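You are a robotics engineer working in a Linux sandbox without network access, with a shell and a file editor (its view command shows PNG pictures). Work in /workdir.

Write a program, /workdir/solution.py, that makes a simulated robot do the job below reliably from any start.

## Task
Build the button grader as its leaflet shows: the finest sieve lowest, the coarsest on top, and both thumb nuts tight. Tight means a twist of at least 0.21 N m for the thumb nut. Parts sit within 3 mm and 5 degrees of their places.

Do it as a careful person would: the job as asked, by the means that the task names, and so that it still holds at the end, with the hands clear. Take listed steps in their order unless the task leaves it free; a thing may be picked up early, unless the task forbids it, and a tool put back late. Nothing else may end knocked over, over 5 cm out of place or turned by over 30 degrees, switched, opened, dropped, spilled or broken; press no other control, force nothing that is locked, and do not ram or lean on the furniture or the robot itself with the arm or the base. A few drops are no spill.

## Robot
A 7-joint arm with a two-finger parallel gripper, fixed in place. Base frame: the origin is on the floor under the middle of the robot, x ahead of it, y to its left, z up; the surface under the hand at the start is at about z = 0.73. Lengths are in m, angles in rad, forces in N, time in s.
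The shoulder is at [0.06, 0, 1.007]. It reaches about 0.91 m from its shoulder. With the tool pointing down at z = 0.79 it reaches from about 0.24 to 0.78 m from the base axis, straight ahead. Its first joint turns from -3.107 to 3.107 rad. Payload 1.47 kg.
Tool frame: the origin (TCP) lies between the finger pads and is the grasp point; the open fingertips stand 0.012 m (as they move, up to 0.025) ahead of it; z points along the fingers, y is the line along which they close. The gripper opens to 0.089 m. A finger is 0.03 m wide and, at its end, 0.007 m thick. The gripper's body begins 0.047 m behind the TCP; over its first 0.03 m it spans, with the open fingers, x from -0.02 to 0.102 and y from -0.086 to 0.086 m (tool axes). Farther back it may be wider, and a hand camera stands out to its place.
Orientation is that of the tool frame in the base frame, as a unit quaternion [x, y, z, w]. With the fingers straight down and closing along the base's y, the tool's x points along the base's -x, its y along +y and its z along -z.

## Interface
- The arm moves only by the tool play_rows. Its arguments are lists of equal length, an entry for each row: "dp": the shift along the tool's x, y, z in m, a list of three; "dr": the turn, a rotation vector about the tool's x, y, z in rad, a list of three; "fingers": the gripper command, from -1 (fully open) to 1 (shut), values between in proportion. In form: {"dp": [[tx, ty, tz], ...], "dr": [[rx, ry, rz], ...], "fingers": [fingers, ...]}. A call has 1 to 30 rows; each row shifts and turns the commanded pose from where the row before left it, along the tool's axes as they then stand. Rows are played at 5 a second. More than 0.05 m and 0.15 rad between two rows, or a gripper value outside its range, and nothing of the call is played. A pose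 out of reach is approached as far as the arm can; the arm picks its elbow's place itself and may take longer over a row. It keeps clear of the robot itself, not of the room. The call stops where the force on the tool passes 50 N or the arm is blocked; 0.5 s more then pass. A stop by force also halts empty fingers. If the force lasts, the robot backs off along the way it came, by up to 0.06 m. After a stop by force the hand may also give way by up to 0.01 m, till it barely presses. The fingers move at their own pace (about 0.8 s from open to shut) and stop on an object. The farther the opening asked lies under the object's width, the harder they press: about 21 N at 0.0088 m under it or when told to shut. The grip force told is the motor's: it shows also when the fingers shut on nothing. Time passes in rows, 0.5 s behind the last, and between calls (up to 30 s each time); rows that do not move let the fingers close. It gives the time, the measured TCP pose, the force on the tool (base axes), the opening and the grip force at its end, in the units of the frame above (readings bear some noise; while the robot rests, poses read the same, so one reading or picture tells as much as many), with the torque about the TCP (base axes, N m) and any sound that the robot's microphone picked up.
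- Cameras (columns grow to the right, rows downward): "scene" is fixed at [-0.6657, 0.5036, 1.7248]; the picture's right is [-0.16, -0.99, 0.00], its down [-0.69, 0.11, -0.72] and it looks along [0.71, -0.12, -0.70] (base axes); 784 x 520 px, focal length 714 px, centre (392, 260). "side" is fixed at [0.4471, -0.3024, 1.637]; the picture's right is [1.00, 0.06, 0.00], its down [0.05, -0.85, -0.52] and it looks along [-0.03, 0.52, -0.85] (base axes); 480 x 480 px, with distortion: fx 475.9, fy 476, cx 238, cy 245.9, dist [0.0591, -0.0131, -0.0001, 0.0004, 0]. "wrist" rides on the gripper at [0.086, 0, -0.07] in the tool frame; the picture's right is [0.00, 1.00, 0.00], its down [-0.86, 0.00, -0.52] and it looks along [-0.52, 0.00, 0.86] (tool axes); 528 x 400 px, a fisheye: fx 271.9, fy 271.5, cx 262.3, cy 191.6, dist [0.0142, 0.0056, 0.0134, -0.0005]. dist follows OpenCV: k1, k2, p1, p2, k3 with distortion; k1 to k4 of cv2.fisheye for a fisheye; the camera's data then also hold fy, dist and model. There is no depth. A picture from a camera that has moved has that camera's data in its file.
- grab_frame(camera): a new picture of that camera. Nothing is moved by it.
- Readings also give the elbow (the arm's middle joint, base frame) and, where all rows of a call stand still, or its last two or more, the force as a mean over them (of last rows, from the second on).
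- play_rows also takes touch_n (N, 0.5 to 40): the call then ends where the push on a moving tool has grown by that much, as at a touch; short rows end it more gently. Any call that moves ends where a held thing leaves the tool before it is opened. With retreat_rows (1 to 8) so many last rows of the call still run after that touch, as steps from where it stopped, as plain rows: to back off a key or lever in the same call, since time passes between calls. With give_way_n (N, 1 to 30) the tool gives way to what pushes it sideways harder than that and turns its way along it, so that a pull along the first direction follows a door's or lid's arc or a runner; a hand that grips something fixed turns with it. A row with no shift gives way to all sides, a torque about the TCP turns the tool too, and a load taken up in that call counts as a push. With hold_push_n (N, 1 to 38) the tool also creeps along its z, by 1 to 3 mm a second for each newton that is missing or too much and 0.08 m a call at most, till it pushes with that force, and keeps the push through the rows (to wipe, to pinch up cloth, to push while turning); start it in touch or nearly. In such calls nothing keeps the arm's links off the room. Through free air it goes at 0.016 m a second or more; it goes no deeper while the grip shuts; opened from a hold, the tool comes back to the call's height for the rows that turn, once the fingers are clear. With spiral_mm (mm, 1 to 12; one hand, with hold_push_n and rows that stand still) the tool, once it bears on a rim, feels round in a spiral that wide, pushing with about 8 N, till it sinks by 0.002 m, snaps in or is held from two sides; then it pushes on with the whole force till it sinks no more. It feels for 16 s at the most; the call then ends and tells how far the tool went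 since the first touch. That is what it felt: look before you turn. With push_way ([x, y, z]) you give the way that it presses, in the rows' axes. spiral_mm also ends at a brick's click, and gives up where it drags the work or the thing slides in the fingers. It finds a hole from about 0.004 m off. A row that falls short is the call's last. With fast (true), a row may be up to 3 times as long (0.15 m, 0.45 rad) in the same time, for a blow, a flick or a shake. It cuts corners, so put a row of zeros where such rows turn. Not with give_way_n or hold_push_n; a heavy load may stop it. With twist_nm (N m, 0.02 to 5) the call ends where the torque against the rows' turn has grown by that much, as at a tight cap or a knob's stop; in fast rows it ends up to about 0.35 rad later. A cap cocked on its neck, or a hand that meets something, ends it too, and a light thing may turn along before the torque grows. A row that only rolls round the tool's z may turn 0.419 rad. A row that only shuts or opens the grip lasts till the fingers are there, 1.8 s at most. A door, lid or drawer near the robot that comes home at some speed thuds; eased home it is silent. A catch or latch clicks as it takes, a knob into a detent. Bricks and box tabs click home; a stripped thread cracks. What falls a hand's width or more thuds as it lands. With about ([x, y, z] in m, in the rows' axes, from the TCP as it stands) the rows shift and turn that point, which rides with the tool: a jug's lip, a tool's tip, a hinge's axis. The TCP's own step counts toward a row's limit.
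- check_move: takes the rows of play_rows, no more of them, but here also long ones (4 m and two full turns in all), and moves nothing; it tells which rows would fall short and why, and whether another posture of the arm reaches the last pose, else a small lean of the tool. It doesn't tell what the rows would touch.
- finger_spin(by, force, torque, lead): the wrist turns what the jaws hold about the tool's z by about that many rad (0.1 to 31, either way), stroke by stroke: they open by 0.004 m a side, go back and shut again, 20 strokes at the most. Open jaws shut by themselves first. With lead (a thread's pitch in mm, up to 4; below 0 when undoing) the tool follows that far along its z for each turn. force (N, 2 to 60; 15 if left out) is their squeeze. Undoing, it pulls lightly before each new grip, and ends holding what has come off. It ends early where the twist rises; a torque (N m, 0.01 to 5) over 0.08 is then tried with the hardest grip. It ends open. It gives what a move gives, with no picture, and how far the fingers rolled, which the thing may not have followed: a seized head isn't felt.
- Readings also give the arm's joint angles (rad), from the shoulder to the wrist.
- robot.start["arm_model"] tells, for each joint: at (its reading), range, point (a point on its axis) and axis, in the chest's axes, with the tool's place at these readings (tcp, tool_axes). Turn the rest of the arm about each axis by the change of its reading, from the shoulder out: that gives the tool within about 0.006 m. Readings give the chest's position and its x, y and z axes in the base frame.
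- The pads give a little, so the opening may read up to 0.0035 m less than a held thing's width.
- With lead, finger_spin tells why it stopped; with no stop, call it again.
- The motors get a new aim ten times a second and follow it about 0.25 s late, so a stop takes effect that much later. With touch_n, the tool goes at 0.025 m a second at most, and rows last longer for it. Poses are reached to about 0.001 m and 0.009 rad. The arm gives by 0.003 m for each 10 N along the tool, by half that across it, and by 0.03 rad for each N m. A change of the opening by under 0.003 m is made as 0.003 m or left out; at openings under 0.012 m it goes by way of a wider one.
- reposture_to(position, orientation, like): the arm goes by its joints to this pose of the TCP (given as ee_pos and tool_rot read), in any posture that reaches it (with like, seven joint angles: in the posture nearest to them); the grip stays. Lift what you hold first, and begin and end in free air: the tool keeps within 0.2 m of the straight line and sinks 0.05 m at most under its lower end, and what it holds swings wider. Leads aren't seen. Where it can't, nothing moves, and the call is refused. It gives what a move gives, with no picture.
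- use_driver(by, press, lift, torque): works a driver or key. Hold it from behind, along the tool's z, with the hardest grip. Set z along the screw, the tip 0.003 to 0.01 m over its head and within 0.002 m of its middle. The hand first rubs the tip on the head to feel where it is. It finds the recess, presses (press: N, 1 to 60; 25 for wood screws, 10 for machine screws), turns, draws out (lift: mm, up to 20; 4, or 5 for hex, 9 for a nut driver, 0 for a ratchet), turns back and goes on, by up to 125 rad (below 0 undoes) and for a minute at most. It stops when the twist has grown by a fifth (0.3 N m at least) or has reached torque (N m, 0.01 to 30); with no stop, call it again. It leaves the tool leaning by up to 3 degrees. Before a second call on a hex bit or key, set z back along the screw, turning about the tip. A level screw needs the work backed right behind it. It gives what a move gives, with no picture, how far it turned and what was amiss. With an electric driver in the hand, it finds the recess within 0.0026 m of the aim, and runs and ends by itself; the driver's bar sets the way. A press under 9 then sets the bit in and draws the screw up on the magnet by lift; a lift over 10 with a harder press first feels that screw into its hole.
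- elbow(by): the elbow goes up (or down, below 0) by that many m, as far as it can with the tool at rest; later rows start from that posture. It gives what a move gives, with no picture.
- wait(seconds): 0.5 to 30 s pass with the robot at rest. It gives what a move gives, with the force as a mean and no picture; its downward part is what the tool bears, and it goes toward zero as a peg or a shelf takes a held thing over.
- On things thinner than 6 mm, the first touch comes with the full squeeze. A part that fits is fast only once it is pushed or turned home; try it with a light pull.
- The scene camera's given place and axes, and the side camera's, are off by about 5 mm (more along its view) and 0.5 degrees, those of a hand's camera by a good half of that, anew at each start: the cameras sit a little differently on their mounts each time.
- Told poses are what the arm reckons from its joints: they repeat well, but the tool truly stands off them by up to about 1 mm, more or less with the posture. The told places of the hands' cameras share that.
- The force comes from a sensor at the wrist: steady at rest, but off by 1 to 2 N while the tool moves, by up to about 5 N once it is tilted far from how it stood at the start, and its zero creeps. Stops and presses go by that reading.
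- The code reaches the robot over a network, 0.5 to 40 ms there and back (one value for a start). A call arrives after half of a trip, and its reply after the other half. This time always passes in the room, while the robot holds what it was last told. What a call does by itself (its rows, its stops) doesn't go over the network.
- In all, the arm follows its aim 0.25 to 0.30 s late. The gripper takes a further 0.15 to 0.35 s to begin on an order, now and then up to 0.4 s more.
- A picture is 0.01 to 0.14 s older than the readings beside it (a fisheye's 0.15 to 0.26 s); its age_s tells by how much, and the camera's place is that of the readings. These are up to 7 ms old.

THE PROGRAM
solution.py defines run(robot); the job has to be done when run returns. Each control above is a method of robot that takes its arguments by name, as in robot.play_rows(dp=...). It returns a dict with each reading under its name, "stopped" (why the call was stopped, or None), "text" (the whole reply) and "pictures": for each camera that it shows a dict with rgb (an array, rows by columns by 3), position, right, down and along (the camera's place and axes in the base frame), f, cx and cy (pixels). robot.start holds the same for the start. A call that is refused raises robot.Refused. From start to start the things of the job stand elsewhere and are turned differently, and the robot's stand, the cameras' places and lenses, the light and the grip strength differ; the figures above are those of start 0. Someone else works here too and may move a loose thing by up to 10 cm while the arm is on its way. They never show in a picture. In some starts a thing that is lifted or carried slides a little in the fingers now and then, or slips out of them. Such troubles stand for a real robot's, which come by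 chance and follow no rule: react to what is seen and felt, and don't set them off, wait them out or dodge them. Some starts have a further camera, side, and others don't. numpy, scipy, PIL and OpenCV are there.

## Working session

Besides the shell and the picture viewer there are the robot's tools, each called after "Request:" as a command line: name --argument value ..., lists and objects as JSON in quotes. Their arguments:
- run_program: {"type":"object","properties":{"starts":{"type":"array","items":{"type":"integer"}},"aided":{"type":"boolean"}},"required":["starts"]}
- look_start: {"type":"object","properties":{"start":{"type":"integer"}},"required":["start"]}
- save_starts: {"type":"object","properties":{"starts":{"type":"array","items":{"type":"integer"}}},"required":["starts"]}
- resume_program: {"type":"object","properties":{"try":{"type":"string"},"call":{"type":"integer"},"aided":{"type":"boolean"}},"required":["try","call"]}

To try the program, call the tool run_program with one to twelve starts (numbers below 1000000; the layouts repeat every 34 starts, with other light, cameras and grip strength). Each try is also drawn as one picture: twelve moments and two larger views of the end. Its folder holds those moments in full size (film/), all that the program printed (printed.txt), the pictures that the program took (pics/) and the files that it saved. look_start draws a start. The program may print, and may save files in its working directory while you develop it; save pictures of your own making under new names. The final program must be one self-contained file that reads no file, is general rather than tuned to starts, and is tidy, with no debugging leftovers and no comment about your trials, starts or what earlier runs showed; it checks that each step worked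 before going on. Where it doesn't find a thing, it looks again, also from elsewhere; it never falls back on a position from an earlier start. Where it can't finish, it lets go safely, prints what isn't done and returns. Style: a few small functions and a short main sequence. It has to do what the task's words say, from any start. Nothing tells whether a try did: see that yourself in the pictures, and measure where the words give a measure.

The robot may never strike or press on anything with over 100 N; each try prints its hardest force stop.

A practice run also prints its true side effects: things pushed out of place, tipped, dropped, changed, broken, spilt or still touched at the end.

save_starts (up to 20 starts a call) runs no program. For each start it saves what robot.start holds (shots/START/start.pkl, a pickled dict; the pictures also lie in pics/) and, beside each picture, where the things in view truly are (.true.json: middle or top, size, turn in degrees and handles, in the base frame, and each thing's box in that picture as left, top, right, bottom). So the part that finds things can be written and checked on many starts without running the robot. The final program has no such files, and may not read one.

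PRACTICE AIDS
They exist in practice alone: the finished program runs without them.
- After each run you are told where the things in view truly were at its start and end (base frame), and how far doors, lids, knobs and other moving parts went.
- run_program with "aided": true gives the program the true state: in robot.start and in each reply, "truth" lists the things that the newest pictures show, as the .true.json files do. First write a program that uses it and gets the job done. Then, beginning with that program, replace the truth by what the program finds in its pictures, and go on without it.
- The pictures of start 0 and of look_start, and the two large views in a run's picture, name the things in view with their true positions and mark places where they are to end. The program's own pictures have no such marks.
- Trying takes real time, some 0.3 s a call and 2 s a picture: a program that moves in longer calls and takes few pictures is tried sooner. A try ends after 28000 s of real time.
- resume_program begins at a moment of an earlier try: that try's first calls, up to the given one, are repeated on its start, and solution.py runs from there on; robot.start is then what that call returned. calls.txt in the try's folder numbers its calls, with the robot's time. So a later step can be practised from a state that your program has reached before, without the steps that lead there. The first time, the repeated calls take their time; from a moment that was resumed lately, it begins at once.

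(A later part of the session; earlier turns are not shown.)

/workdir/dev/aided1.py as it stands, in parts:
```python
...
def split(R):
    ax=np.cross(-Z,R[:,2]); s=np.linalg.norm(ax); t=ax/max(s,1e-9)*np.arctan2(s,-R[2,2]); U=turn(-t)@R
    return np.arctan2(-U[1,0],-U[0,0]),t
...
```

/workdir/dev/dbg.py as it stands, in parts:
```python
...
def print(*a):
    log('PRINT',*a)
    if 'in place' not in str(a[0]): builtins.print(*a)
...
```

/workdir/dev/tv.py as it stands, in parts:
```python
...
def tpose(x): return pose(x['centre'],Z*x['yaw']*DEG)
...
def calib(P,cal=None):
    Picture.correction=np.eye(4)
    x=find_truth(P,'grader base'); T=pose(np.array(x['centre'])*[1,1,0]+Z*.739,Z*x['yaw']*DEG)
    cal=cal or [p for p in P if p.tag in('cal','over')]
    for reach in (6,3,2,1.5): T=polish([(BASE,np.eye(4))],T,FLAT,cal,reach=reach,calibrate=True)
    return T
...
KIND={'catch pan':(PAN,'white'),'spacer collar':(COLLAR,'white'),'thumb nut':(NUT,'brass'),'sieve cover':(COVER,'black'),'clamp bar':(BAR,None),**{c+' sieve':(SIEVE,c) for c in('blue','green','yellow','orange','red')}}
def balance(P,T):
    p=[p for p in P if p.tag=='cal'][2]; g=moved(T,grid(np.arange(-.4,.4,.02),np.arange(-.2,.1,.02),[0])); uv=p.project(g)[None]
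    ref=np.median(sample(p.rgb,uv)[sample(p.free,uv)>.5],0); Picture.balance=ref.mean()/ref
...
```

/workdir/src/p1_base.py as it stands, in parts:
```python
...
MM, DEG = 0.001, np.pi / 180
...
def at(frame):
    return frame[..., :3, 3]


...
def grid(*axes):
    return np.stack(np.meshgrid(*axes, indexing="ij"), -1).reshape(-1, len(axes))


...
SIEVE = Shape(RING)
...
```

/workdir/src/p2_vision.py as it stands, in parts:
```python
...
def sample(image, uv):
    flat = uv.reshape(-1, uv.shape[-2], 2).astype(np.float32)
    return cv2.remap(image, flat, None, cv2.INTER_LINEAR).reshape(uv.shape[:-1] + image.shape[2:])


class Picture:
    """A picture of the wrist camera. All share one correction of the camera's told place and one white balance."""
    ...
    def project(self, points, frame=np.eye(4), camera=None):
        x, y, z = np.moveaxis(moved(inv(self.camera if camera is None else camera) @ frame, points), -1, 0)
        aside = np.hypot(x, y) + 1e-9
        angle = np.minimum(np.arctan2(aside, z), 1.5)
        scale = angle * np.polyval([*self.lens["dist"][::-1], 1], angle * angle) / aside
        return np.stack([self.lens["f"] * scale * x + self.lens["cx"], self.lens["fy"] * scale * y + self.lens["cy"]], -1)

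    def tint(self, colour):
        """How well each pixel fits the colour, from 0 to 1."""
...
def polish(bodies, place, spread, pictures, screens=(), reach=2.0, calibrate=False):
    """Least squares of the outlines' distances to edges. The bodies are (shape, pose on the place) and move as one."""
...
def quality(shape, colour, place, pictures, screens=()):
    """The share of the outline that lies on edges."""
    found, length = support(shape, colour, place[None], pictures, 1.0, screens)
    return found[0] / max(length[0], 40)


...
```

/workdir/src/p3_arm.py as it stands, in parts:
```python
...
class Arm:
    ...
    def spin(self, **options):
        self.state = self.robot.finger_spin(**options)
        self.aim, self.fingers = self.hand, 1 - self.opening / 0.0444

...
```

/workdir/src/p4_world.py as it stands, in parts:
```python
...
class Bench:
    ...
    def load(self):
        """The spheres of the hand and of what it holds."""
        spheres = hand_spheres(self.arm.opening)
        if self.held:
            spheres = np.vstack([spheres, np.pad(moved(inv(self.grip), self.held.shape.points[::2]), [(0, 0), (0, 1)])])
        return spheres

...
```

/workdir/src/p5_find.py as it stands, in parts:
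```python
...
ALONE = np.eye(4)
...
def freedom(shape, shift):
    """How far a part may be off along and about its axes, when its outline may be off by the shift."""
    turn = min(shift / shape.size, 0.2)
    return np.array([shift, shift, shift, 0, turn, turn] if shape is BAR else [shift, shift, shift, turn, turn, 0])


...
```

```bash
cd /workdir; cat src/p6_handle.py
```

```text
# ---------------------------------------------------------------- taking and placing

THREAD = 7.3 * MM  # a thumb nut's way from the start of its thread to the collar
TWIST = 0.3  # N m, where 0.21 counts as tight
WIDTH = {SIEVE: 5.4 * MM, PAN: 5.4 * MM, COVER: 31 * MM, BAR: 26 * MM, COLLAR: 22 * MM, NUT: 29.5 * MM}


def grasps(shape):
    """Grips on a part, and the hand's pose while the fingers close: a ring tips up into a hand that leans to reach it."""
    if shape in (SIEVE, PAN):
        point, choices = (0, -48.7, -2), (TURNS, [0, 180], [0, 10, 18, 26], [0], [0], [0])
    elif shape is COVER:
        point, choices = (0, 0, 0), (TURNS, [0], [0], [0, -12, 12], [0], [0, -3])
    elif shape is BAR:
        point, choices = (0, 0, -4), ([0, np.pi], [0], [0], [0], [0, -20, 20], [0, -3])
    else:
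        point, choices = (0, 0, 3 * (shape is NUT)), (TURNS, [0], [0], np.arange(-170, 180, 10), [-8, -4, 0, 4, 8], [-1, 1, 3, 5, 8])
    turn, flip, lean, pitch, aside, depth = grid(*choices).T
    tips = spin(turn) @ pose(np.multiply(point, MM))
    hand = tool(flip * DEG, pitch * DEG) @ pose(np.stack([-aside * MM, 0 * aside, depth * MM - fingertip(WIDTH[shape])], 1))
    return tips @ hand, tips @ spin(lean * DEG, X) @ hand


def pad_contact(shape, grips):
    """The share of a small part's widest flank that lies on the finger pads."""
    x, _, z = np.moveaxis(moved(inv(grips), np.outer(np.linspace(*shape.tubes[0, 2:4], 15), Z)), -1, 0)
    return ((abs(x) < 13.5 * MM) & (z < fingertip(WIDTH[shape]) - MM)).mean(-1)


def standing(shape, grips):
    """To put a part down: the hand's lean, the part's tilt at that, the TCP's height, and how far the part then falls."""
    wanted = np.arctan2(-grips[..., 2, 0], -grips[..., 2, 2])
    lean = np.clip(wanted, -60 * DEG, 25 * DEG)
    spheres = hand_spheres(WIDTH[shape] + 0.01)
    part = -moved(tool(0, lean) @ inv(grips), shape.points)[..., 2].min(-1)
    hand = MM - (moved(tool(0, lean), spheres[:, :3])[..., 2] - spheres[:, 3]).min(-1)
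    return lean, abs(wanted - lean), np.maximum(part, hand), np.maximum(hand - part, 0)


def square(grips):
    """Whether a part sits straight enough in the fingers to go on the grader."""
    return tilt(grips) > 165 * DEG


def seat_turns(bench, part, grip):
    """The turns about the part's axis at which the hand can put it on the grader, best first."""
    turns = TURNS[:1] if part.keyed else TURNS[::12] if part.shape is BAR else TURNS
    hands = bench.base.pose @ part.seat @ spin(turns) @ grip
    spheres, above = hand_spheres(WIDTH[part.shape] + 0.02), lifted(hands, part.entry + 0.02)
    room = np.minimum(bench.clearance(above, spheres, [part]), bench.clearance(lifted(hands, 0.015), spheres, [part]))
    good = reachable(hands) & reachable(above) & (room > 10 * MM) & square(grip)
    behind = at(inv(bench.base.pose) @ hands)[:, 1] / 0.05
    return turns[good][np.argsort((abs(attitude(hands)[1]) / 3 + behind)[good])]


def plan_grasp(bench, part):
    """Grasps that are free and in reach, best first, as (grip, hand, opening); one that can't go on the grader stands it up."""
    shape, (grips, closing) = part.shape, grasps(part.shape)
    hands = part.pose @ closing
    if shape is COLLAR:
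        grips, hands = np.vstack([grips, grips]), np.vstack([hands, part.pose @ spin(np.pi, Y) @ closing])
    contact = pad_contact(shape, grips) if shape.size < 0.03 else np.ones(len(grips))
    good = (tilt(hands) > 115 * DEG) & (contact > 0.45) & reachable(hands) & reachable(lifted(hands, 0.05))
    grips, hands, contact = grips[good], hands[good], contact[good]
    _, askew, _, fall = standing(shape, grips)
    cost = (np.pi - tilt(hands)) * 2 + abs(attitude(hands)[1]) * 0.3 - 3 * contact + askew * 5 + fall * 600
    cost += 10 * ~square(grips) + (np.pi - tilt(grips)) + 40 * abs(at(inv(grips))[:, 0]) + RANDOM.uniform(0, part.tries / 4, len(cost))
    options = []
    for slack in 0.02, 0.007:
        opening = WIDTH[shape] + slack
        spheres = np.vstack([hand_spheres(opening), hand_spheres(WIDTH[shape])[:30]])
        gap = bench.clearance(hands, spheres, [part])
        room = bench.clearance(hands @ pose(-0.015 * Z), spheres, [part])
        total = cost + 2 * ramp(gap, 3 * MM, MM) + 2 * ramp(room, 15 * MM, 3 * MM) + 1.5 * (slack < 0.01)
        options += [(total[k], grips[k], hands[k], opening) for k in np.flatnonzero((gap > 1.2 * MM) & (room > 3 * MM))]
    options = sorted(options, key=lambda option: option[0])[:100]
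    if part.keyed:
        options.sort(key=lambda option: not len(seat_turns(bench, part, option[1])))
    return [option[1:] for option in options]


def close_on(bench, part):
    """Goes to the part, checks that it is still there, and shuts the fingers on it."""
    arm, options = bench.arm, plan_grasp(bench, part)[:12]
    if not options:
        raise Trouble("there is no room to take it")
    arm.grip(WIDTH[part.shape] + 0.03)
    grip, hand, opening = options[travel(bench, [hand @ pose(-0.055 * Z) for _, hand, _ in options])]
    pictures, screens, spread = [arm.picture()], bench.screens([part]), np.array([2 * MM, 2 * MM, 0.5 * MM, 0, 0, 0])
    found = search(part.shape, part.colour, [part.pose], spread, pictures, screens, rounds=6, coarse=2.0)
    if quality(part.shape, part.colour, found, pictures, screens) < 0.7 * CLEAR[part.shape]:
        raise Trouble("it has moved")
    shift = pose(at(polish([(part.shape, ALONE)], found, spread / 4, pictures, screens)) - at(part.pose))
    hand, part.pose = shift @ hand, shift @ part.pose
    arm.grip(opening)
    if not arm.move(hand @ pose(-0.025 * Z), 0.015) or not arm.move(hand, 0.005, touch_n=5):
        if norm(at(arm.hand) - at(hand)) > 3 * MM:
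            raise Trouble("the fingers met something")
    missed = pose(at(arm.hand) - at(hand))
    arm.grip(0)
    bench.held, bench.grip = part, grip @ pose((inv(hand) @ missed @ hand)[:3, 3] * [1, 0, 1])
    if not holding(bench):
        raise Trouble("the fingers didn't get it")


def holding(bench):
    return bench.held is not None and bench.arm.fingers == 1 and abs(bench.arm.opening - WIDTH[bench.held.shape]) < 3.5 * MM


def measure_grip(bench, picture):
    """Where the held part sits in the fingers now."""
    part, hand = bench.held, bench.arm.hand
    if not holding(bench):
        raise Trouble("it slipped out of the fingers")
    spread = freedom(part.shape, 2 * MM)
    found = search(part.shape, part.colour, [hand @ inv(bench.grip)], spread * [1, 1, 0.5, 0.5, 0.5, 0.3], [picture], (), 9, 2.0)
    if quality(part.shape, part.colour, found, [picture]) < 0.7 * CLEAR[part.shape]:
        raise Trouble("it sits askew in the fingers")
    found = polish([(part.shape, ALONE)], found, spread * [1, 1, 0.1, 0.3, 0.3, 0.3], [picture])
    bench.grip = inv(found @ spin(mesh_turn(found, [picture]) if part.keyed else 0.0)) @ hand


def pick(bench, part):
    arm = bench.arm
    close_on(bench, part)
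    arm.ease(lifted(arm.aim, 0.04 + (part.entry if on_stud(bench, part) else 0)))
    measure_grip(bench, arm.picture())


def let_go(bench):
    """Opens the fingers a little and draws the hand back."""
    arm, part = bench.arm, bench.held
    if part:
        part.pose, bench.held = arm.hand @ inv(bench.grip), None
        arm.grip(WIDTH[part.shape] + 0.014)
    arm.move(arm.aim @ pose(-0.015 * Z), 0.008)
    arm.move(lifted(arm.aim, 0.04), 0.02)


def set_down(bench):
    """Stands the held part on a free spot of the board, as upright as the hand can lean."""
    arm, part = bench.arm, bench.held
    lean, _, height, _ = standing(part.shape, bench.grip)
    spots = bench.board.pose @ pose(grid(np.arange(-0.36, 0.37, 0.03), np.arange(-0.09, 0.1, 0.03), [BOARD.boxes[0, 3]]))
    room = np.min([thing.shape.distance(moved(inv(thing.pose), at(spots) + 0.008 * Z)) for thing in bench.things([bench.board])], 0)
    spots, room = (values[room > part.shape.size + 0.015] for values in (spots, room))
    number, turn = grid(np.arange(len(spots)), TURNS).T
    number, hands = number.astype(int), tool(turn, lean)
    middle = at(hands @ inv(bench.grip)) * [1, 1, 0]
    hands = pose(at(spots)[number] - middle + Z * height) @ hands
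    cost = norm(at(hands) - at(arm.aim), axis=1) * 3 + abs(attitude(hands)[1]) / 2 + 4 * ramp(room[number] - part.shape.size, 0.06, 0.015)
    cost += 10 * ramp(norm(at(hands) - SHOULDER, axis=1), 0.65, 0.75)
    good = reachable(hands) & (bench.clearance(hands, bench.load(), [bench.board]) > 8 * MM)
    hands = hands[good][np.argsort(cost[good])][::3]
    hand = hands[travel(bench, lifted(hands, 0.025))]
    arm.move(lifted(hand, -6 * MM), 0.004, touch_n=3)
    let_go(bench)


def lower(bench, part, turn):
    """Lowers the held part onto its seat by touch; where it lands on a rim, it is tried a little to each side."""
    arm, start = bench.arm, THREAD if part.shape is NUT else 0
    goal, rim = lifted(bench.base.pose @ part.seat @ spin(turn) @ bench.grip, start), part.entry - start
    ways = [spin(angle)[:3, 0] * far for far in (1.3 * MM, 2.6 * MM) for angle in np.array([0, 180, 60, 240, 120, 300]) * DEG]
    for shift in [0 * X, *ways]:
        arm.trim(lifted(pose(level(goal @ spin(np.pi, X))[:3, :3] @ shift) @ goal, rim + 4 * MM))
        for push in 3, 6, 10:
            arm.move(lifted(arm.aim, goal[2, 3] - 3 * MM - arm.aim[2, 3]), 0.003, touch_n=push)
            left = arm.hand[2, 3] - goal[2, 3]
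            if not holding(bench):
                raise Trouble("it slipped out of the fingers")
            if left < 2.2 * MM:
                return
            if left > rim - 4 * MM:
                break
        arm.move(lifted(arm.aim, rim + 4 * MM - left), 0.005)
    raise Trouble("it doesn't go onto its seat")


def put_on(bench, part, turn):
    """Brings the held part over its seat, from the front where it goes between the posts, and lowers it."""
    arm = bench.arm
    fronts = [0.125, 0] if part.shape in (PAN, SIEVE, COVER) else [0.03] if part.shape is BAR else [0]
    for front in fronts:
        travel(bench, [bench.base.pose @ pose([0, -front, part.entry + 0.014]) @ part.seat @ spin(turn) @ bench.grip])
        picture = arm.picture()
        measure_grip(bench, picture)
        find_grader(bench, [picture])
    lower(bench, part, turn)


def tighten(bench):
    """Takes the held nut squarely from above, and spins it down till it resists with the twist asked for."""
    arm, nut = bench.arm, at(bench.arm.hand @ inv(bench.grip))
    bench.grip = tool(attitude(arm.aim)[1] + bearing(at(arm.aim)) - np.pi, 0, Z * 0.0205)
    start = pose(nut) @ bench.grip
    arm.grip(WIDTH[NUT] + 0.012)
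    arm.trim(start)
    for _ in range(8):
        arm.spin(by=25, force=15, torque=TWIST, lead=1.25)
        if arm.state["stopped"] or start[2, 3] - arm.hand[2, 3] > THREAD + 4 * MM:
            break
    if "torque" not in (arm.state["stopped"] or ""):
        raise Trouble(arm.state["stopped"] or "it spins without getting tight")


def on_stud(bench, part):
    """Whether the part is threaded on its stud, however far down."""
    off = at(inv(bench.base.pose @ part.seat) @ part.pose)
    return part.shape in (BAR, COLLAR, NUT) and norm(off[:2]) < 5 * MM and off[2] < part.entry - 3 * MM and tilt(part.pose) < 30 * DEG


def seated(bench, part):
    off = inv(bench.base.pose @ part.seat) @ part.pose
    turned = part.keyed and abs(np.arctan2(off[1, 0], off[0, 0])) > 4 * DEG
    if part.shape in (BAR, COLLAR, NUT):
        return on_stud(bench, part) and abs(off[2, 3]) < 3.5 * MM
    return norm(at(off)[:2]) < 2.7 * MM and abs(off[2, 3]) < 2.7 * MM and tilt(off) < 2.5 * DEG and not turned


def confirm(bench, part):
    """One more picture, with the hand drawn back, shows whether the part has stayed where the fingers left it."""
    pictures, screens, spread = [bench.arm.picture()], bench.screens([part]), freedom(part.shape, 2 * MM)
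    if on_stud(bench, part):
        part.pose, spread = level(part.pose), spread * [1, 1, 0, 0, 0, 1]
    found = search(part.shape, part.colour, [part.pose], spread, pictures, screens, 8, 2.0)
    part.pose = polish([(part.shape, ALONE)], found, spread / 2, pictures, screens)
    find_grader(bench, pictures)
    return quality(part.shape, part.colour, part.pose, pictures, screens) > 0.7 * CLEAR[part.shape] and seated(bench, part)


def recover(bench):
    """Frees the hand: a part that it still holds is put down on the board, or else right below."""
    arm, part = bench.arm, bench.held
    if holding(bench):
        try:
            return set_down(bench)
        except Trouble:
            if holding(bench):
                arm.move(lifted(arm.aim, -0.3), 0.005, touch_n=4)
    if part or arm.aim[2, 3] < 0.85:
        let_go(bench)
    if part and part.shape is not BAR and not on_stud(bench, part):
        part.pose = None


def attempt(bench, part):
    """One go at a part; tells whether it is on its seat afterwards."""
    locate(bench, part)
    if part.shape is NUT and on_stud(bench, part):
        close_on(bench, part)
    elif seated(bench, part):
        return True
    else:
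        pick(bench, part)
        turns = seat_turns(bench, part, bench.grip)
        if not len(turns):
            set_down(bench)
            return False
        put_on(bench, part, turns[0])
    if part.shape is NUT:
        tighten(bench)
    let_go(bench)
    return confirm(bench, part)


def install(bench, part):
    for part.tries in range(12):
        try:
            if attempt(bench, part):
                part.placed = True
                return
        except Trouble as trouble:
            print(f"{part.name}: {trouble}")
            recover(bench)
    raise Lost("it can't be brought to its seat")


def run(robot):
    bench = Bench(robot)
    try:
        find_base(bench)
        survey(bench, calibrate(bench))
        for part in bench.parts:
            install(bench, part)
            print(f"{part.name}: in place")
    except (Trouble, Lost) as reason:
        print(f"Stopped, as {reason}. Not done:", ", ".join(part.name for part in bench.parts if not part.placed))
    bench.arm.move(lifted(bench.arm.aim, max(1.06 - bench.arm.aim[2, 3], 0.01)))
```

```bash
cd /workdir/dev; cat build.py dbg.py ed.py lg.sh tw.py tv.py q5.py; ls ../runs ../runs/015* | head -60
```

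```text
import sys,glob
parts=sorted(glob.glob('/workdir/src/p[0-9]*.py'))
s=''.join(open(p).read() for p in parts)
for extra in sys.argv[1:]: s+='\n\n'+open(extra).read()
open('/workdir/solution.py','w').write(s.rstrip()+'\n')
print(len(s.splitlines()),'lines')
import pickle,time,sys,traceback,builtins
np.set_printoptions(suppress=True,linewidth=220,precision=1)
SHOTS=[]; TAG=['']; TRUTH={'last':[]}; CALLS=[0]; BENCH=[None]; T0=time.process_time()
def vec(T): return np.r_[at(T)/MM,Rotation.from_matrix(T[:3,:3]).as_rotvec()/DEG]
def log(*a):
    with open('log.txt','a') as f: builtins.print(f"[c{CALLS[0]} p{len(SHOTS)} cpu{time.process_time()-T0:.0f}]",*a,file=f)
def print(*a):
    log('PRINT',*a)
    if 'in place' not in str(a[0]): builtins.print(*a)
def _picture(self):
    g=self.robot.grab_frame(camera='wrist'); g['tag']=TAG[0] or sys._getframe(1).f_code.co_name; g['state']={k:v for k,v in self.state.items() if k not in('pictures','truth')}
    g['fix']=Picture.correction; g['balance']=Picture.balance; b=BENCH[0]
    if b: g['world']={'things':[(t.name,t.pose,t.placed) for t in [b.base,b.board,b.leaflet,*b.rests,*b.parts]],'held':b.held.name if b.held else None,'grip':b.grip}
    with open('shots.pkl','ab') as f: pickle.dump(g,f)
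    SHOTS.append(g['tag'])
    p=Picture(g['pictures']['wrist'],self.hand,self.opening); p.truth=g.get('truth',[]); p.number=len(SHOTS)-1; TRUTH['last']=p.truth
    return p
Arm.picture=_picture
class Spy:
    def __init__(s,r): s.r=r; s.start=r.start; s.Refused=r.Refused
    def __getattr__(s,n):
        f=getattr(s.r,n)
        def g(**k):
            o=f(**k); CALLS[0]+=1
            if n=='check_move':
                if o.get('would fall short'): log('  short',str(o.get('would fall short'))[:150])
            elif n!='grab_frame' and (o.get('stopped') or k.get('touch_n',6)!=6 or n!='play_rows' or 'twist_nm' in k):
                log('  ',n[:4],k.get('touch_n',''),'stop:',str(o.get('stopped')).replace('the force on the tool changed by as much as was asked','TOUCH').split('; the commanded')[0].replace('stopped in ',''),'pos',np.array(o['ee_pos'])/MM,'F',np.array(o['ft_force']),'Mz %.3f'%o['moment'][2],'w %.1f'%(o['width']/MM),'t',o['time_s'],o.get('sound',''))
            return o
        return g
def tname(p): return {'cover':'sieve cover','base':'grader base'}.get(p.name,'spacer collar' if p.shape is COLLAR else 'thumb nut' if p.shape is NUT else p.name)
def err(part,T):
    if T is None: return 'None'
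    xs=[x for x in TRUTH['last'] if x['name']==tname(part)]
    s=f"at {at(T)/MM} tilt {tilt(T)/DEG:.1f} yaw {np.arctan2(level(T)[1,0],level(T)[0,0])/DEG:.1f}"
    if not xs: return s
    x=min(xs,key=lambda x:norm(at(T)-x['centre']))
    return s+f" | err {(at(T)-x['centre'])/MM} ttilt {x.get('tilt')} tyaw {x['yaw']}"
def spy(name,after):
    f=globals().get(name)
    if f is None: return
    def g(*a,**k):
        try: r=f(*a,**k)
        except Trouble as e: log(name,'TROUBLE',e); raise
        log(name,after(r,*a)); return r
    globals()[name]=g
def _held(b): return f"{b.held.name} {err(b.held,b.arm.hand@inv(b.grip))} part-in-hand {vec(pose(at(inv(b.grip))))[:3]} lean {180-tilt(b.grip)/DEG:.1f} w {b.arm.opening/MM:.1f}"
def _off(b,p):
    return '' if p.pose is None else vec(inv(b.base.pose@p.seat)@p.pose)
spy('calibrate',lambda r,b:f"fix {vec(Picture.correction)} leaflet {b.leaflet.pose is not None}")
spy('survey',lambda r,b,*a:'\n'+'\n'.join(f"      {p.name} {err(p,p.pose)}" for p in b.parts if not p.placed))
spy('examine',lambda r,b,p,*a:f"{p.name} {err(p,p.pose)}")
spy('close_on',lambda r,b,*a:_held(b)+f" hand lean {180-tilt(b.arm.hand)/DEG:.0f}")
spy('measure_grip',lambda r,b,*a:_held(b))
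spy('find_grader',lambda r,b,*a:err(b.base,b.base.pose))
spy('confirm',lambda r,b,p,*a:f"{p.name} {r} off {_off(b,p)} {err(p,p.pose)}")
spy('set_down',lambda r,*a:''); spy('lower',lambda r,*a:''); spy('tighten',lambda r,*a:''); spy('recover',lambda r,*a:'')
spy('label_turn',lambda r,*a:r)
_q=quality
def quality(shape,colour,*a,**k):
    r=_q(shape,colour,*a,**k); log('     q',sys._getframe(1).f_code.co_name,colour,'%.2f'%r); return r
_Bench=Bench
def Bench(robot): BENCH[0]=_Bench(robot); return BENCH[0]
_run=run
def run(robot):
    try: _run(Spy(robot))
    except Exception: log(traceback.format_exc()); builtins.print(traceback.format_exc()[-900:])
    b=BENCH[0]; builtins.print('placed',sum(p.placed for p in b.parts),'calls',CALLS[0],'pics',len(SHOTS),'cpu %.0f'%(time.process_time()-T0),'t',b.arm.state['time_s'])
import sys
def sub(f,a,b):
    p='/workdir/src/'+f; import glob; p=glob.glob(p+'*')[0]; s=open(p).read()
    assert s.count(a)==1,(f,s.count(a),a[:60])
    open(p,'w').write(s.replace(a,b))
def func(f,name,new):
    import glob,re
    p=glob.glob('/workdir/src/'+f+'*')[0]; s=open(p).read()
    m=re.search(r'^def '+name+r'\(.*?(?=^\S|\Z)',s,re.S|re.M); assert m,name
    tail='\n\n' if new else ''
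    open(p,'w').write(s[:m.start()]+(new.strip('\n')+'\n' if new else '')+tail+s[m.end():])
#!/bin/bash
# lg.sh RUN [pattern-from] : condensed log
grep -v "find_grader\|label_turn\|recover\|in place\|     q " /workdir/runs/$1/log.txt | sed 's/  */ /g; s/\[ /[/g' | cut -c1-${W:-190} | awk -v p="${2:-.}" '$0~p{f=1} f' | head -${N:-70}
from tv import *
_t=tilt
for f in sorted(glob.glob('/workdir/src/p[3-9]*.py')): exec(open(f).read())
class Fake:
    def __init__(s,st): s.start=st
    def check_move(s,**k): return {}
NAME={'cover':'sieve cover'}
def tname(p): return NAME.get(p.name,'spacer collar' if p.shape is COLLAR else 'thumb nut' if p.shape is NUT else p.name)
def offline(run):
    P=load(run); b=Bench(Fake(P[0].raw['state'])); pics=[p for p in P if p.tag in('cal','over','calibrate','overview')]
    if len(pics)>7 and run<'012': pics=pics[:2]+pics[3:]
    pics=pics[:7]; it=iter(pics); Picture.correction=np.eye(4)
    x=find_truth(P,'grader base'); b.base.pose=pose(np.array(x['centre'])*[1,1,0]+Z*.739,Z*x['yaw']*DEG)
    g=globals(); old=g['travel']; g['travel']=lambda *a:0; b.arm.picture=lambda:next(it)
    ov=calibrate(b); g['travel']=old
    return P,b,ov
def restore(p):
    """A bench as it was when the picture was taken."""
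    s=p.raw; b=Bench(Fake(s['state'])); Picture.correction=s['fix']; Picture.balance=s['balance']
    for t,(n,T,pl) in zip([b.base,b.board,b.leaflet,*b.rests,*b.parts],s['world']['things']):
        t.pose,t.placed=T,pl
        if n==s['world']['held']: b.held=t
    b.grip=s['world']['grip']; return b
def part(b,name): return [p for p in b.parts if name in p.name][0]
def truth_of(pics,name,near):
    xs=[x for p in pics for x in p.truth if x['name']==name]
    return min(xs,key=lambda x:norm(np.array(x['centre'])-near)) if xs else None
import sys,pickle,time,glob,json
exec(open('/workdir/src/p1_base.py').read()); exec(open('/workdir/src/p2_vision.py').read())
from mont import mont
np.set_printoptions(suppress=True,linewidth=220,precision=2)
def handpose(st): return pose(st['ee_pos'],Rotation.from_quat(st['tool_rot']).as_rotvec())
def shots(run):
    out=[]
    with open(f'/workdir/runs/{run}/shots.pkl','rb') as f:
        while True:
            try: x=pickle.load(f)
            except EOFError: return out
            out+= x if isinstance(x,list) else [x]
def load(run):
    out=[]
    for s in shots(run):
        if 'wrist' not in s['pictures']: continue
        p=Picture(s['pictures']['wrist'],handpose(s['state']),s['state']['width']); p.tag=s.get('tag'); p.truth=s.get('truth',[]); p.raw=s; out.append(p)
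    return out
def tpose(x): return pose(x['centre'],Z*x['yaw']*DEG)
def draw(p,items,c=None,half=60,zoom=4,screens=()):
    im=np.clip(p.lens['rgb'][:,:,::-1]*1.25,0,255).astype(np.uint8); o=np.zeros(2)
    im=(im*(0.6+0.4*p.free[...,None])).astype(np.uint8)
    if c is not None:
        o=np.round(p.project(np.array([c]))[0])-half; M=np.float32([[1,0,-o[0]],[0,1,-o[1]]]); im=cv2.warpAffine(im,M,(2*half,2*half))
    im=cv2.resize(im,None,fx=zoom,fy=zoom,interpolation=cv2.INTER_CUBIC)
    for shape,T in items:
        _,uv,n,l=(a[0] for a in p.trace(shape,T[None],screens))
        for q,k in zip(uv[l>0],n[l>0]):
            q=(q-o+.5)*zoom-.5; t=k[::-1]*[1,-1]*2
            cv2.line(im,tuple(np.int32((q-t)*16)),tuple(np.int32((q+t)*16)),(255,0,255),1,cv2.LINE_AA,4)
    return im
def vec(T): return np.r_[at(T)/MM,Rotation.from_matrix(T[:3,:3]).as_rotvec()/DEG]
RUNS=['010_start%d'%s for s in (22,26,23,24,10,13)]
FLAT=np.array([15*MM,15*MM,0,0,0,8*DEG])
def find_truth(P,name):
    for p in P:
        for x in p.truth:
            if x['name']==name: return x
def calib(P,cal=None):
    Picture.correction=np.eye(4)
    x=find_truth(P,'grader base'); T=pose(np.array(x['centre'])*[1,1,0]+Z*.739,Z*x['yaw']*DEG)
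    cal=cal or [p for p in P if p.tag in('cal','over')]
    for reach in (6,3,2,1.5): T=polish([(BASE,np.eye(4))],T,FLAT,cal,reach=reach,calibrate=True)
    return T
import collections
class Resid:
    def __init__(s): s.A=collections.defaultdict(list)
    def add(s,shape,T,pics,screens=(),reach=1.5):
        for p in pics:
            pts,uv,n,l=(a[0] for a in p.trace(shape,T[None],screens)); ok=l>.3
            if not ok.any(): continue
            nf=len(shape.points); miss,tr=edge_offsets(p,uv[ok],n[ok],reach)
            for i,m,t in zip(np.flatnonzero(ok),miss,tr):
                q=pts[i]; key=None
                for bore,rad,z0,z1,x in shape.tubes:
                    r=np.hypot(q[0]-x,q[1])
                    if min(abs(r-bore),abs(r-rad))<1e-5 and z0-1e-6<=q[2]<=z1+1e-6: key=('c',round(r/MM,1),round(q[2]/MM,1) if i<nf else 'side'); out=np.array([q[0]-x,q[1],0])/r
                if key is None:
                    st=np.abs(shape.steps[i]).argmax()
                    if st==2: continue
                    key=('box','xy'[1-st],round(q[2]/MM,1)); out=np.eye(3)[1-st]*np.sign(q[1-st])
                J=(p.project(np.array([q+out*MM,q+Z*MM]),T)-uv[i])@n[i]
                s.A[key].append([*J,m,t])
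    def show(s):
        for k in sorted(s.A,key=str):
            a=np.array(s.A[k]); x=np.zeros(2)
            for _ in range(8):
                w=a[:,3]/(1+((a[:,2]-a[:,:2]@x)/.5)**2)**2; x=np.linalg.solve((a[:,:2].T*w)@a[:,:2]+np.eye(2)*.5,(a[:,:2].T*w)@a[:,2])
            print(k,'n',len(a),'trust',a[:,3].mean().round(2),'dr,dz',x,'sd',np.sqrt(np.sum(a[:,3]*(a[:,2]-a[:,:2]@x)**2)/a[:,3].sum()).round(2))
KIND={'catch pan':(PAN,'white'),'spacer collar':(COLLAR,'white'),'thumb nut':(NUT,'brass'),'sieve cover':(COVER,'black'),'clamp bar':(BAR,None),**{c+' sieve':(SIEVE,c) for c in('blue','green','yellow','orange','red')}}
def balance(P,T):
    p=[p for p in P if p.tag=='cal'][2]; g=moved(T,grid(np.arange(-.4,.4,.02),np.arange(-.2,.1,.02),[0])); uv=p.project(g)[None]
    ref=np.median(sample(p.rgb,uv)[sample(p.free,uv)>.5],0); Picture.balance=ref.mean()/ref
def tilt(T): return np.degrees(np.arccos(np.clip(T[2,2],-1,1)))
def groups(P):
    out=[]
    for p in P:
        if p.tag in KIND:
            xs=[x for x in p.truth if x['name']==p.tag]
            if not xs: continue
            x=min(xs,key=lambda x:norm(p.project(np.array([x['centre']]))[0]-[262,130])+1000*abs(norm((at(p.camera)-x['centre'])[:2])-.1))
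            if out and out[-1][0]['centre']==x['centre']: out[-1][1].append(p)
            else: out.append((x,[p]))
    return out
from tw import *
P=load('015_start14'); pics=P[62:64]; b=restore(P[64]); p=part(b,'orange'); print([q.tag for q in P[60:66]])
ims=[]
for q in pics:
    ims.append(draw(q,[(SIEVE,p.pose)],c=at(p.pose),half=110,zoom=2))
    o=np.round(q.project(at(p.pose)[None])[0])-110; t=(np.dstack([q.tint('orange')]*3)*255).astype(np.uint8)
    ims.append(cv2.resize(cv2.warpAffine(t,np.float32([[1,0,-o[0]],[0,1,-o[1]]]),(220,220)),None,fx=2,fy=2))
    print([round(-(at(inv(p.pose@spin(k*np.pi/2))@q.camera)+.05*Y)[1]/norm(at(inv(p.pose@spin(k*np.pi/2))@q.camera)+.05*Y),2) for k in range(4)])
mont(ims,4,'a.png')
../runs:
003_start0
004_start0
006_start0
007_start0
008_start0
009_start0
010_start10
010_start13
010_start22
010_start23
010_start24
010_start26
011_start11
011_start16
011_start20
011_start22
011_start23
011_start24
011_start26
011_start9
012_start0
012_start1
013_start0
014_start0
015_start14
015_start2
015_start22
015_start26

../runs/015_start14:
calls.txt
film
film.png
log.txt
pics
printed.txt
shots.pkl
solution.py

../runs/015_start2:
calls.txt
film
film.png
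log.txt
pics
printed.txt
shots.pkl
solution.py

../runs/015_start22:
calls.txt
film
film.png
log.txt
pics
printed.txt
shots.pkl
solution.py
```

View /workdir/dev/a.png

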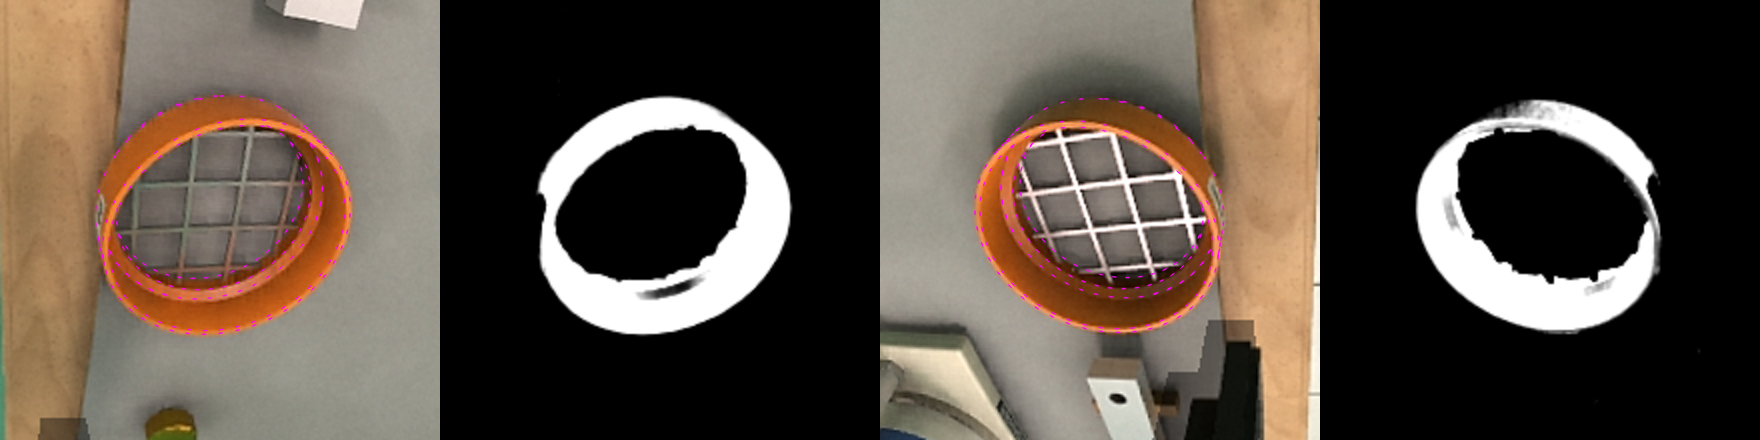

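```bash
cd /workdir/dev; cat > r1.py <<'E'
from tw import *
rows=[]
for run in ['012_start0','012_start1','015_start14','015_start26','010_start10','010_start13','010_start22','010_start23','010_start24','010_start26']:
    P=load(run)
    if run<'012':
        T=calib(P); balance(P,T)
    for p in P:
        if run>='012':
            if p.tag!='look' and p.tag not in KIND: continue
            Picture.correction=p.raw['fix']; Picture.balance=p.raw['balance']
        elif p.tag not in KIND: continue
        for x in p.truth:
            if not x['name'].endswith(' sieve') or (x.get('tilt') or 0)>3: continue
            T=tpose(x); c=x['name'].split()[0]
            if norm(at(T)-at(p.camera))>0.3 or T[2,3]>0.765: continue
            T=polish([(SIEVE,ALONE)],T,freedom(SIEVE,2*MM),[p])
            if quality(SIEVE,c,T,[p])<0.35: continue
            angle, z = grid(np.linspace(-14, 14, 9) * DEG, np.linspace(0, 7, 4) * MM).T
            for k in range(4):
                side=T@spin(k*np.pi/2); way=at(inv(side)@p.camera)+.05*Y; facing=-way[1]/norm(way)
                if facing<0.15: continue
                def patch(a): return np.stack([0.05*np.sin(angle+a),-0.05*np.cos(angle+a),z],1)
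                uv=p.project(patch(0),side)[None]
                if (sample(p.free,uv)>.5).mean()<.9: continue
                rgb=sample(p.rgb*Picture.balance,uv)[0]; sat=1-rgb.min(1)/rgb.max(1)
                usual=np.median((p.rgb*Picture.balance).min(2)[p.free>0])
                rows.append((k==0,c,facing,1-sample(p.tint(c),uv).mean(),np.median(sat),np.percentile(rgb.min(1),70)/usual,run))
import pickle; pickle.dump(rows,open('lab.pkl','wb'))
for lab in True,False:
    R=[r for r in rows if r[0]==lab]; print(lab,len(R))
    R.sort(key=lambda r:r[4],reverse=lab)
    for r in R[:14]: print('  ',r[1],'f %.2f pale %.2f sat %.2f br %.2f'%r[2:6],r[6])
    R.sort(key=lambda r:r[5],reverse=not lab); print()
    for r in R[:8]: print('  ',r[1],'f %.2f pale %.2f sat %.2f br %.2f'%r[2:6],r[6])
E
python r1.py
```

```text
True 63
   orange f 0.17 pale 0.98 sat 0.29 br 0.79 015_start14
   yellow f 0.44 pale 1.00 sat 0.19 br 0.77 012_start0
   yellow f 0.44 pale 1.00 sat 0.19 br 0.81 012_start0
   yellow f 0.44 pale 1.00 sat 0.18 br 0.86 012_start0
   orange f 0.19 pale 1.00 sat 0.18 br 1.00 015_start26
   yellow f 0.16 pale 1.00 sat 0.17 br 0.72 015_start14
   yellow f 0.44 pale 1.00 sat 0.15 br 0.81 012_start0
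   yellow f 0.16 pale 1.00 sat 0.15 br 0.90 015_start26
   red f 0.50 pale 1.00 sat 0.14 br 0.61 015_start26
   blue f 0.15 pale 0.92 sat 0.14 br 1.05 015_start26
   orange f 0.17 pale 1.00 sat 0.14 br 0.97 010_start13
   yellow f 0.40 pale 1.00 sat 0.14 br 0.88 012_start0
   yellow f 0.30 pale 1.00 sat 0.14 br 1.05 015_start26
   orange f 0.31 pale 1.00 sat 0.13 br 1.05 012_start0

   red f 0.50 pale 1.00 sat 0.14 br 0.61 015_start26
   red f 0.56 pale 1.00 sat 0.09 br 0.62 015_start26
   blue f 0.19 pale 0.94 sat 0.11 br 0.72 015_start14
   blue f 0.18 pale 0.95 sat 0.10 br 0.72 015_start14
   yellow f 0.16 pale 1.00 sat 0.17 br 0.72 015_start14
   red f 0.36 pale 1.00 sat 0.06 br 0.75 012_start0
   blue f 0.21 pale 0.97 sat 0.11 br 0.76 015_start14
   yellow f 0.44 pale 1.00 sat 0.19 br 0.77 012_start0
False 178
   green f 0.16 pale 0.83 sat 0.24 br 0.73 010_start26
   green f 0.22 pale 0.71 sat 0.28 br 0.64 010_start23
   orange f 0.22 pale 0.93 sat 0.33 br 0.64 010_start23
   blue f 0.20 pale 0.49 sat 0.36 br 0.43 015_start14
   green f 0.29 pale 0.37 sat 0.39 br 0.49 010_start22
   green f 0.31 pale 0.25 sat 0.40 br 0.48 015_start26
   green f 0.33 pale 0.30 sat 0.40 br 0.62 010_start13
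   green f 0.23 pale 0.31 sat 0.40 br 0.42 012_start0
   green f 0.19 pale 0.26 sat 0.41 br 0.40 012_start1
   orange f 0.17 pale 0.73 sat 0.41 br 0.65 010_start22
   blue f 0.28 pale 0.24 sat 0.42 br 0.53 015_start14
   green f 0.35 pale 0.37 sat 0.43 br 0.46 010_start23
   green f 0.30 pale 0.08 sat 0.43 br 0.48 015_start14
   red f 0.16 pale 0.34 sat 0.44 br 0.62 012_start0

   green f 0.16 pale 0.83 sat 0.24 br 0.73 010_start26
   blue f 0.19 pale 0.24 sat 0.44 br 0.65 015_start14
   orange f 0.17 pale 0.73 sat 0.41 br 0.65 010_start22
   orange f 0.21 pale 0.30 sat 0.62 br 0.65 015_start14
   green f 0.22 pale 0.71 sat 0.28 br 0.64 010_start23
   orange f 0.22 pale 0.93 sat 0.33 br 0.64 010_start23
   orange f 0.20 pale 0.60 sat 0.50 br 0.63 012_start0
   red f 0.16 pale 0.34 sat 0.44 br 0.62 012_start0
```

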